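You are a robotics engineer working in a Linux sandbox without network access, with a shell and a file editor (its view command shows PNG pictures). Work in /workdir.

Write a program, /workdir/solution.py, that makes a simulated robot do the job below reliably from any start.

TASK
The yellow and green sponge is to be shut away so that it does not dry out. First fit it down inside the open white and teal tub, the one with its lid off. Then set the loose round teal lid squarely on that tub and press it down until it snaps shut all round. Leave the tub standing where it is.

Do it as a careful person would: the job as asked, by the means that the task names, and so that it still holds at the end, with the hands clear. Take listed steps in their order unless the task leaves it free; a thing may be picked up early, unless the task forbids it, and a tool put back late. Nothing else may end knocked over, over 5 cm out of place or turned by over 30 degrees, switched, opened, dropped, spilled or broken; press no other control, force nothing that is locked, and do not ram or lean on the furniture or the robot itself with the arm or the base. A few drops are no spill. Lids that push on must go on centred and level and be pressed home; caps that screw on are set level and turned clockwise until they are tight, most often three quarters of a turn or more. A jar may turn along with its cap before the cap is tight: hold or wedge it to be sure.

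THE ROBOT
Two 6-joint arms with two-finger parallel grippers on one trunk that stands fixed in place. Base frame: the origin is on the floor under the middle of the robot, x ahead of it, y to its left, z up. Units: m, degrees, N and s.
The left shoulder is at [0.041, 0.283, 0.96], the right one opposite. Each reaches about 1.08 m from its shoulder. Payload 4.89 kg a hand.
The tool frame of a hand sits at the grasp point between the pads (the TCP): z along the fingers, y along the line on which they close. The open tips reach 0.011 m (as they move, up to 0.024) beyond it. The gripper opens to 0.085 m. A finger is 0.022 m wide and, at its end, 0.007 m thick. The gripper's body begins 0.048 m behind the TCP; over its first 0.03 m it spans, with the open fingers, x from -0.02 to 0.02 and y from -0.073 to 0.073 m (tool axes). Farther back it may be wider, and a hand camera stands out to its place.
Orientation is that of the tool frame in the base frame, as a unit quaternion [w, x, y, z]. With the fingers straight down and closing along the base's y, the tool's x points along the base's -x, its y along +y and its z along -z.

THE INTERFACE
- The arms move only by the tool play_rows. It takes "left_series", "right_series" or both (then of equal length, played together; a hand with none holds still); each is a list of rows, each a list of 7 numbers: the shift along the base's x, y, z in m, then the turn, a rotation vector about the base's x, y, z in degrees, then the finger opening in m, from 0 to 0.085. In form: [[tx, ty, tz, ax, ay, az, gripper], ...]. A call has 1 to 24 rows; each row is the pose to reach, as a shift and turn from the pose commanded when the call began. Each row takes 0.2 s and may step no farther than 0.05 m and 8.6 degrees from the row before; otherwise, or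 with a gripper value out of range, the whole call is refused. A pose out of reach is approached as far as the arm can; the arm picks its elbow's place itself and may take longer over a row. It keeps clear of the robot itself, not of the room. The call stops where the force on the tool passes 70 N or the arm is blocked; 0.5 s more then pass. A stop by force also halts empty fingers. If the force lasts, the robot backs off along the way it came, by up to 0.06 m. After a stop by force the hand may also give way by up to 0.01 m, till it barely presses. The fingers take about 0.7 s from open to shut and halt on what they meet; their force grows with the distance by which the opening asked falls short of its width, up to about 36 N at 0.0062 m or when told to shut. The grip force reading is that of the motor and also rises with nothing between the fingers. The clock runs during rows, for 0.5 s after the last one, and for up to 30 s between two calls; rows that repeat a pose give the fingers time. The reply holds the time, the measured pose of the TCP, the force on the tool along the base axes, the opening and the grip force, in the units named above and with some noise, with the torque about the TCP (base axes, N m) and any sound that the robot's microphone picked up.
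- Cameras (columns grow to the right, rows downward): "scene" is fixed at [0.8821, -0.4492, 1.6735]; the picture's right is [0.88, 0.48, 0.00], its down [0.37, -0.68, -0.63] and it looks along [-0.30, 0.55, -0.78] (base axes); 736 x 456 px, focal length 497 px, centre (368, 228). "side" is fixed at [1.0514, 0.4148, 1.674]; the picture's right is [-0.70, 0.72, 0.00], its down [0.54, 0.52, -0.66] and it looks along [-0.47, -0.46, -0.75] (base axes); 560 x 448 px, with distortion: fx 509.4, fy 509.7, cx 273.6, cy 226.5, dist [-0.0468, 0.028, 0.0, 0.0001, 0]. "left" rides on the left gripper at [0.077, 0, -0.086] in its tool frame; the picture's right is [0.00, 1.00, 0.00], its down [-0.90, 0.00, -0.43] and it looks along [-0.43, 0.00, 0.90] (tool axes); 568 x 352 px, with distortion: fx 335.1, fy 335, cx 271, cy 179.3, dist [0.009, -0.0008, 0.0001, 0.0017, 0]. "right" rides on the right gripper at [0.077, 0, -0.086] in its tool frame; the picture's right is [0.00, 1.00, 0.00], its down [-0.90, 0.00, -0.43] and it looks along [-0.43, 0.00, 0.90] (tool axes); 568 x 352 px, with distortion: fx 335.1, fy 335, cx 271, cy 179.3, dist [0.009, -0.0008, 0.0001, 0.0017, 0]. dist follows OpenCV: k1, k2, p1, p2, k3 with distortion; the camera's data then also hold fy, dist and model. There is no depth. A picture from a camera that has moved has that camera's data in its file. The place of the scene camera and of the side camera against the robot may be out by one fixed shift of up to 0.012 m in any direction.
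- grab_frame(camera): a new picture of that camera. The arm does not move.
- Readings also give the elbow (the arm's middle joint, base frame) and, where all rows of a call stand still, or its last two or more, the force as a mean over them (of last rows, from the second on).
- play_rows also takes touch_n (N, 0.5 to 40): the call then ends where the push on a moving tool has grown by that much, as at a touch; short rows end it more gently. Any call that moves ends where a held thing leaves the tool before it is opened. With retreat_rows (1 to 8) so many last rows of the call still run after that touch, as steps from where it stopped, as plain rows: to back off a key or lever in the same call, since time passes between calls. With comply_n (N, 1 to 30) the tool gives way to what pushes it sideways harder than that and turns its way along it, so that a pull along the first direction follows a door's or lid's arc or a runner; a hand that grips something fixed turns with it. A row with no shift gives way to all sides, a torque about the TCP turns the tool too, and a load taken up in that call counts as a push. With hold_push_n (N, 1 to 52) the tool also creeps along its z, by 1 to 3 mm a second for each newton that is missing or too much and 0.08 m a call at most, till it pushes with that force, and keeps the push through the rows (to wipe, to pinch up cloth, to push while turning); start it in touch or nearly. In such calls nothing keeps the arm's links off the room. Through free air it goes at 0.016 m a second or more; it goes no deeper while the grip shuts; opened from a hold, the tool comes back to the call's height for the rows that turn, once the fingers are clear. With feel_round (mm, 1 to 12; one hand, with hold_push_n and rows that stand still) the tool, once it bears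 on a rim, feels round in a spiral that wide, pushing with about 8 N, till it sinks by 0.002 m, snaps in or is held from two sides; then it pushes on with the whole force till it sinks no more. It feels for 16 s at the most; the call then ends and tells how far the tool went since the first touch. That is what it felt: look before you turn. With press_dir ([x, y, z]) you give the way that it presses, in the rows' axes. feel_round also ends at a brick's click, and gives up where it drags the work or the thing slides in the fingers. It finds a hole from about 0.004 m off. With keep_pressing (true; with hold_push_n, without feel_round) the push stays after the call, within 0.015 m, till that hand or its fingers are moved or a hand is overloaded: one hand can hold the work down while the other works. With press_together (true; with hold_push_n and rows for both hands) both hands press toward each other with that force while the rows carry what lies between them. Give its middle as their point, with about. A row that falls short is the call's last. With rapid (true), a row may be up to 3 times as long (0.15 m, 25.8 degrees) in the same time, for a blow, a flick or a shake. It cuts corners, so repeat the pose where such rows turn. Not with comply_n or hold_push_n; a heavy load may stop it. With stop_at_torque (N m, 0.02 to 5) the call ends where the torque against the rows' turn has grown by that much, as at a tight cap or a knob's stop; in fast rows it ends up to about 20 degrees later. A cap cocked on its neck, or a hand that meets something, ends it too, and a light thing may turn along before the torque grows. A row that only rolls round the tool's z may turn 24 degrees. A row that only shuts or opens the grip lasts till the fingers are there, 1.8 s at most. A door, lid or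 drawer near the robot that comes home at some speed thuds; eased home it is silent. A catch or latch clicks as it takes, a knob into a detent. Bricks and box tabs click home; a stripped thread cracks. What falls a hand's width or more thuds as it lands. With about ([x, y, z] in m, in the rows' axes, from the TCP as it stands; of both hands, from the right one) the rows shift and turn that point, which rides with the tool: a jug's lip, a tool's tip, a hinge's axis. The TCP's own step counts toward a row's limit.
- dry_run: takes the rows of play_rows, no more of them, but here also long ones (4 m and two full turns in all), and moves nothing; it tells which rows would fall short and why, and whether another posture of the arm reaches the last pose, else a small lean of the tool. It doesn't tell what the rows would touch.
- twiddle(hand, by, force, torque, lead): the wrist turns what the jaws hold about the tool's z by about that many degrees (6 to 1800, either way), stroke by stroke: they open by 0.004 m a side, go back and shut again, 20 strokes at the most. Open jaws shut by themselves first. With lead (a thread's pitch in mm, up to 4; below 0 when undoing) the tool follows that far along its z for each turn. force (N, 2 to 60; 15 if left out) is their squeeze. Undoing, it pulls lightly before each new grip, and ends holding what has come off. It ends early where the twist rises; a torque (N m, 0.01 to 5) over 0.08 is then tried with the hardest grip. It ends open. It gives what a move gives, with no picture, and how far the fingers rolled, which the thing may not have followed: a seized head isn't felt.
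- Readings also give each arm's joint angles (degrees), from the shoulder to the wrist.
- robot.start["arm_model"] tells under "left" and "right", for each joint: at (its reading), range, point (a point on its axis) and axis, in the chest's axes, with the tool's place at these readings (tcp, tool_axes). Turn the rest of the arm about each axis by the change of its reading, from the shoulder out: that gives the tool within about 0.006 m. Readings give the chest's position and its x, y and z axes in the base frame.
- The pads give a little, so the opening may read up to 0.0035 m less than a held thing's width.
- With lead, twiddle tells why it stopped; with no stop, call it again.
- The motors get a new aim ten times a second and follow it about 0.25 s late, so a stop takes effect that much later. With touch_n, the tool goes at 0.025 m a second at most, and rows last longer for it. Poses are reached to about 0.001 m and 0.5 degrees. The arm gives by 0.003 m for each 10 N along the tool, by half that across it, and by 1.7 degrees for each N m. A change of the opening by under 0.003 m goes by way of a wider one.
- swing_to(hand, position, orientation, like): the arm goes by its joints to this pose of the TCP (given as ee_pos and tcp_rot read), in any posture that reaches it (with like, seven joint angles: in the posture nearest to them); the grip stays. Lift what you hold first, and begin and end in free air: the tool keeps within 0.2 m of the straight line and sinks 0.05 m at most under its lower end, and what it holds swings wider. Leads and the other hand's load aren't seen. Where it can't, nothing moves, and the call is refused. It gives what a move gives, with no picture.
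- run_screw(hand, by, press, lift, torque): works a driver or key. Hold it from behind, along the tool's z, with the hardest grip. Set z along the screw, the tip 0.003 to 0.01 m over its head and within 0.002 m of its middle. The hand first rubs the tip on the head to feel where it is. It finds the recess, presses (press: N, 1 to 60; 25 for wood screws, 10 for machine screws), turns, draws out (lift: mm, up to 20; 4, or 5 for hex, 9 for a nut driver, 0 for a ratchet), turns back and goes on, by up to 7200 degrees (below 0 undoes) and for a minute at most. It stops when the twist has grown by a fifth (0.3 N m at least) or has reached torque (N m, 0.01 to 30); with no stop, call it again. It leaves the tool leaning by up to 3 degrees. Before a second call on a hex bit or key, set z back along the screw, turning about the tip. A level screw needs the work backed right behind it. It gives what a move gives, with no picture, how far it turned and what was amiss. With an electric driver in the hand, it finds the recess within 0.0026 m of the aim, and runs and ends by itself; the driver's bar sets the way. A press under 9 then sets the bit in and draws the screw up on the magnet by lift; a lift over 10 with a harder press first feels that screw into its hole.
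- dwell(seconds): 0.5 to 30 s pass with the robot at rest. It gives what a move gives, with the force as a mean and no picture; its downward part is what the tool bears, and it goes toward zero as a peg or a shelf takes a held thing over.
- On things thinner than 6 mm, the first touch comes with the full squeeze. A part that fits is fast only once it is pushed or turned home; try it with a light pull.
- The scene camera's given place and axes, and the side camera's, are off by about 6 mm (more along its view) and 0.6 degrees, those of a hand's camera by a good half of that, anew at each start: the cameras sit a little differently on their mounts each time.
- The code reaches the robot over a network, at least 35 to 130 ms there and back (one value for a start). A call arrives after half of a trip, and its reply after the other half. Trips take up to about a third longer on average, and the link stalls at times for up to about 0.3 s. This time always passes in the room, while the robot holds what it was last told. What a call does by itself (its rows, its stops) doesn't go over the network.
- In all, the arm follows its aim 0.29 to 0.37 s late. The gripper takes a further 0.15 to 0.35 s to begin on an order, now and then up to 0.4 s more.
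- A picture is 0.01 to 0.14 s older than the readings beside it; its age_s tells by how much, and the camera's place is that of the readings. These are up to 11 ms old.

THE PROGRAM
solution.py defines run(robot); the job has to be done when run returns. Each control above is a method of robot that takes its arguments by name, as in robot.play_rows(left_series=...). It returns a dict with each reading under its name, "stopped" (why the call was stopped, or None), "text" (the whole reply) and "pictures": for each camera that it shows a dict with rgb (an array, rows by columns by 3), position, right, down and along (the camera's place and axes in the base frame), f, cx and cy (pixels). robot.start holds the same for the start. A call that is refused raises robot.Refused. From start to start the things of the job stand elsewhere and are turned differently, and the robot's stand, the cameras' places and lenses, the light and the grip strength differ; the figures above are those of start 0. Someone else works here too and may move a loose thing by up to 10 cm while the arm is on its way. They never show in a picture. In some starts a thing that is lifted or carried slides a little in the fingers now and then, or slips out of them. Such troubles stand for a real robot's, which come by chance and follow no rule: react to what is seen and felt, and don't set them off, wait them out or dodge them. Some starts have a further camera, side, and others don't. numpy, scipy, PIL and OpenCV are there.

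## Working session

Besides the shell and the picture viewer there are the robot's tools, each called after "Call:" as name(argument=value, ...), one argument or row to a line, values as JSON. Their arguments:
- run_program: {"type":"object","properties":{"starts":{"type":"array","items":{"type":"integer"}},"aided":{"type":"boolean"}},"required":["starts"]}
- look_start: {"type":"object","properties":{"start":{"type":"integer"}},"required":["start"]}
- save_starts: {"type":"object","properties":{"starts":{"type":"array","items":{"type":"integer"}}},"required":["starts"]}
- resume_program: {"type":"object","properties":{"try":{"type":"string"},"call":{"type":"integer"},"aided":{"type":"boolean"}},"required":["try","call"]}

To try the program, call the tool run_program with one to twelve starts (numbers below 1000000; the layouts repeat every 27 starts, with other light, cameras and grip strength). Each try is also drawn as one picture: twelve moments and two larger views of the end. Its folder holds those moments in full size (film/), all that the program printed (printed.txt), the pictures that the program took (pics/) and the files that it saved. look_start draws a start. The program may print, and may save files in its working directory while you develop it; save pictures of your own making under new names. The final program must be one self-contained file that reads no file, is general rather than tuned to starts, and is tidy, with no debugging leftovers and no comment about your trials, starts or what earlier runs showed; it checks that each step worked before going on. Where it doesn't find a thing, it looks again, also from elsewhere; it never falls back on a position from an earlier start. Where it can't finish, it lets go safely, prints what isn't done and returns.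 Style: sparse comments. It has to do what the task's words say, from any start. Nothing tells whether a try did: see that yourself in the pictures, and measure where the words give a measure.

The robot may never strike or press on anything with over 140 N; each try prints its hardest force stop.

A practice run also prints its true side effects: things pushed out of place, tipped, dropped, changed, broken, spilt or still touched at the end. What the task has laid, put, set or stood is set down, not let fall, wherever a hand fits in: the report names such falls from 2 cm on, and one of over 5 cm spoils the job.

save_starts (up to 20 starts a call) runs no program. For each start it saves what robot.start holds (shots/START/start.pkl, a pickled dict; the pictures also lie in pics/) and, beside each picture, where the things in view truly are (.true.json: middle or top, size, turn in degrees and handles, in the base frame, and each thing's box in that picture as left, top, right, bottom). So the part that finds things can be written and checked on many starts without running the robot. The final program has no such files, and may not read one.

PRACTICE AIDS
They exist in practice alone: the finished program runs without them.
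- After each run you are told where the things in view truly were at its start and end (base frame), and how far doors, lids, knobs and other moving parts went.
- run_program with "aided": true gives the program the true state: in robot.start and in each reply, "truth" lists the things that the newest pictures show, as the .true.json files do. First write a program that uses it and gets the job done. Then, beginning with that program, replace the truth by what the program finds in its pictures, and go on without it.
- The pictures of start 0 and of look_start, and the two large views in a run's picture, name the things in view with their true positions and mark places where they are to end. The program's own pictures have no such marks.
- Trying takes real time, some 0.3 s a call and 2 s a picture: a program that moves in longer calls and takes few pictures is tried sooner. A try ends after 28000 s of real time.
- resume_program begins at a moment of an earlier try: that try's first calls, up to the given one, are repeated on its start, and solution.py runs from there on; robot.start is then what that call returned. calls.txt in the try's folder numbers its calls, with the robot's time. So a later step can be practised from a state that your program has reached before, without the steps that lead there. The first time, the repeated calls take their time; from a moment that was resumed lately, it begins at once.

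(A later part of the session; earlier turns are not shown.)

View /tmp/end052.png

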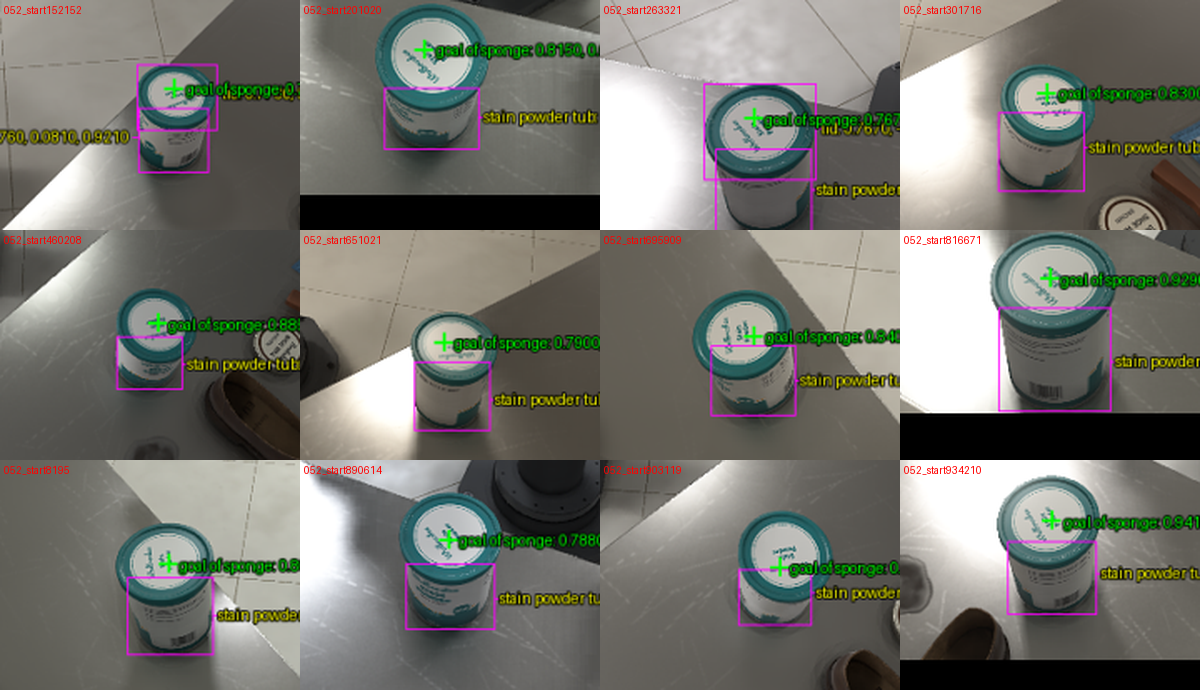

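View /tmp/end053.png

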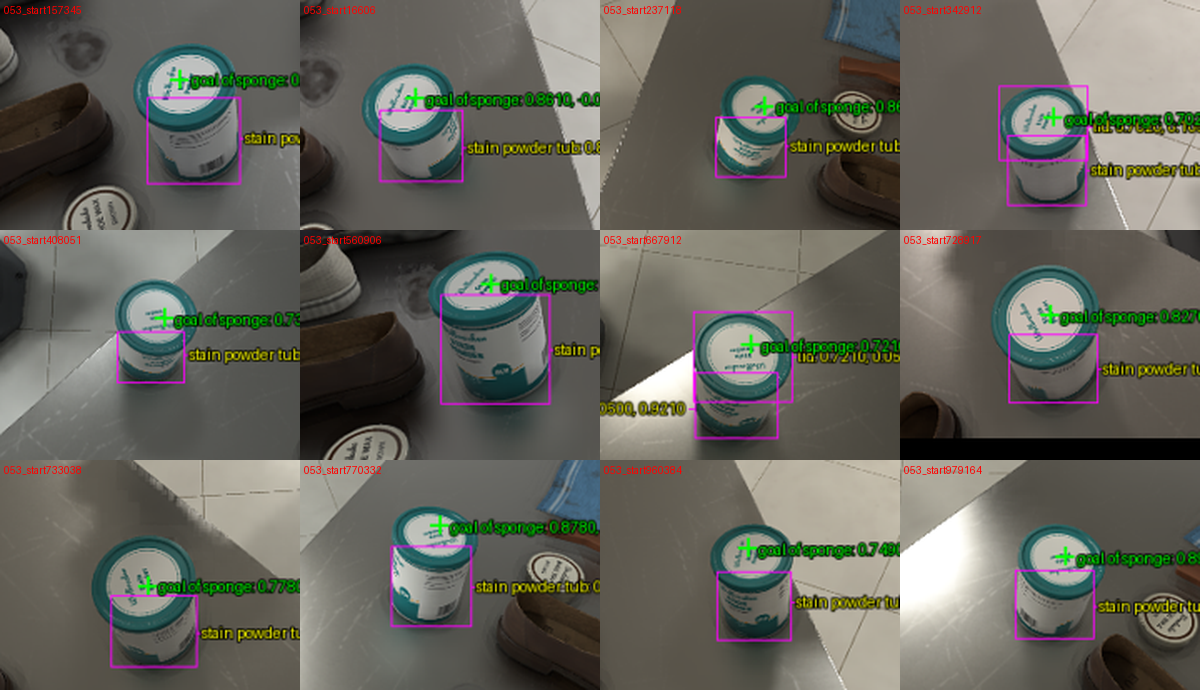

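View /tmp/end054.png

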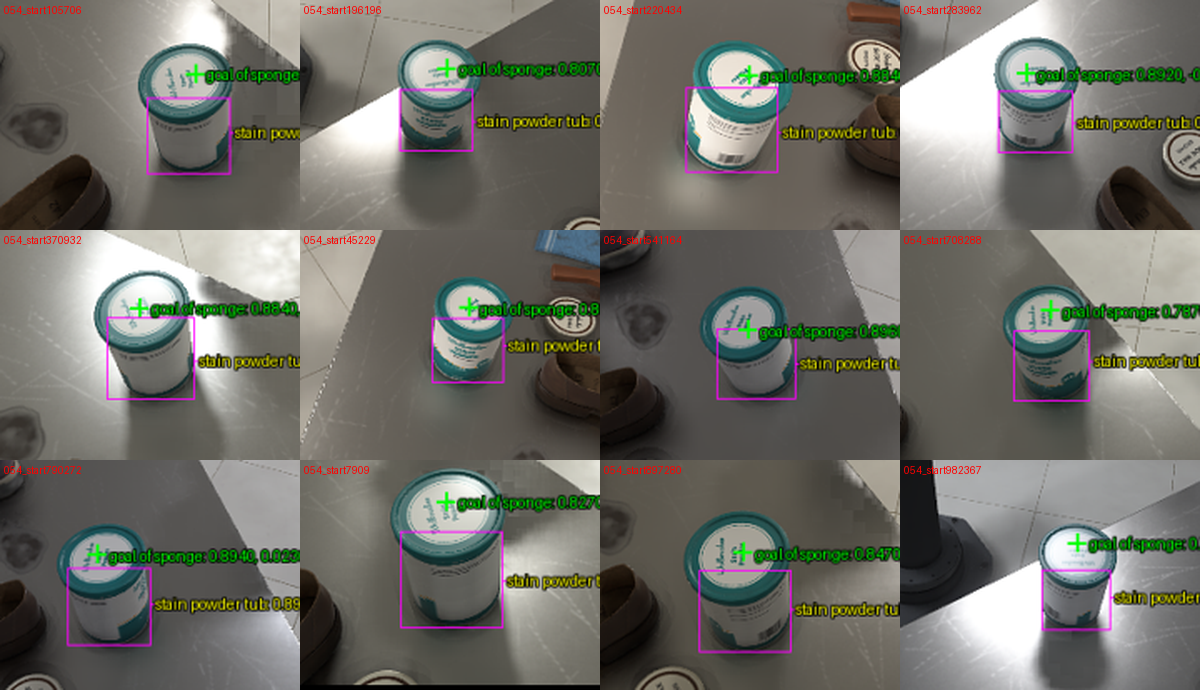

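View /tmp/052_start460208.png

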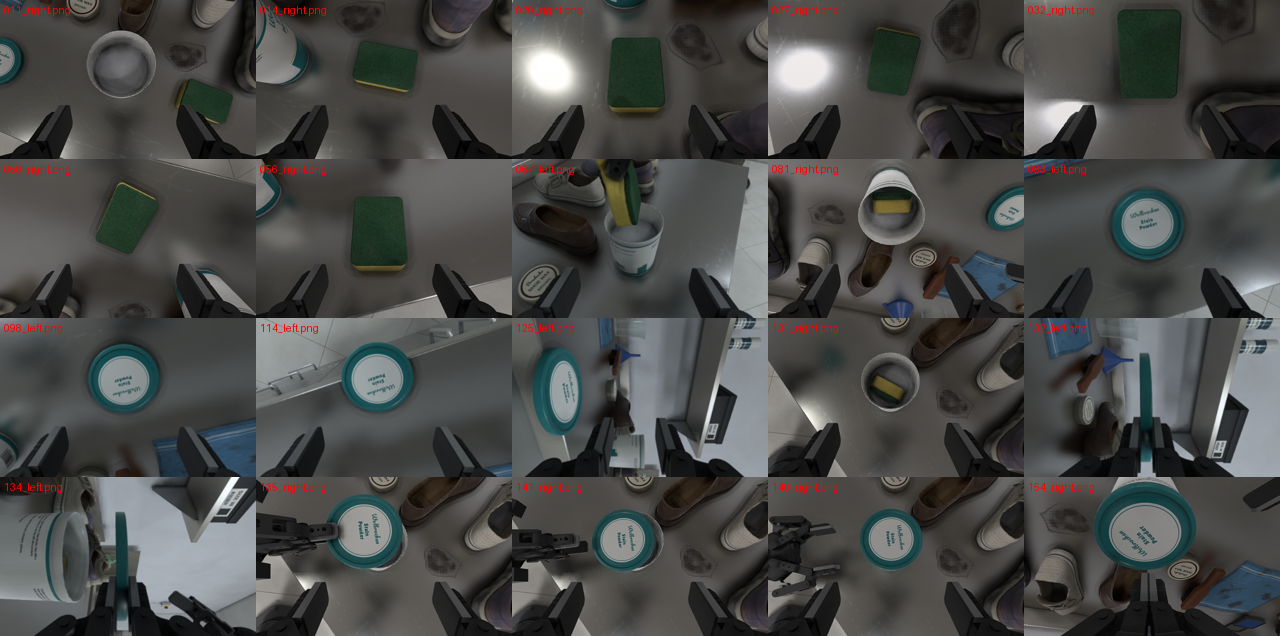

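View /tmp/052_start695909.png

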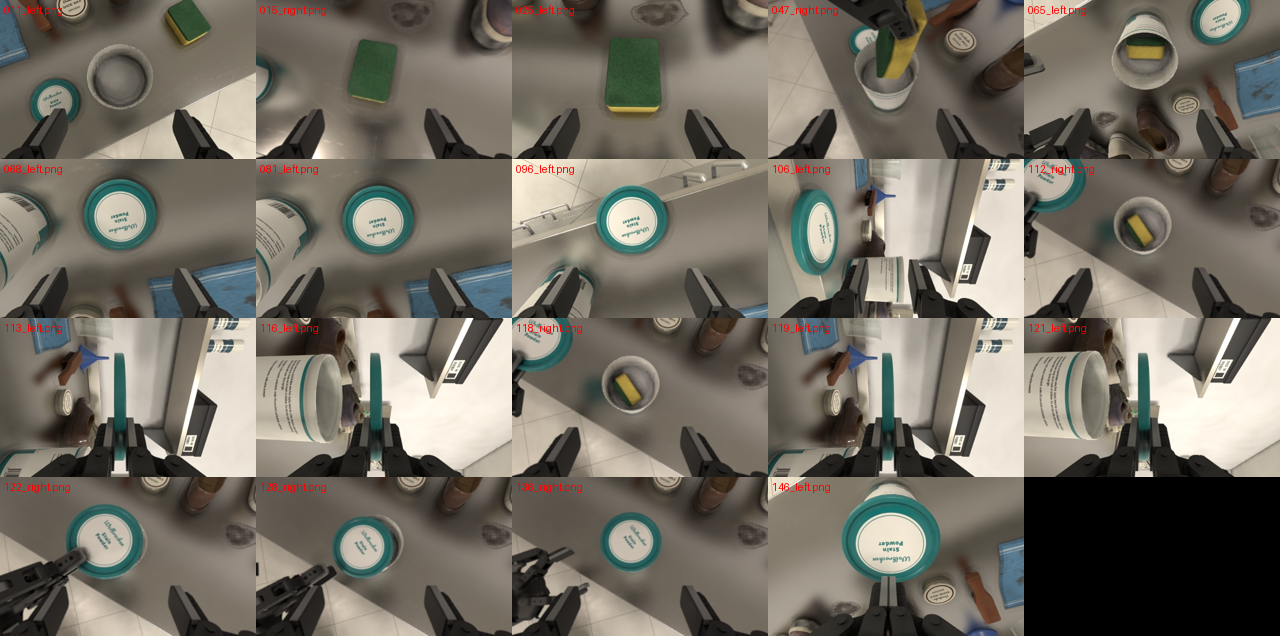

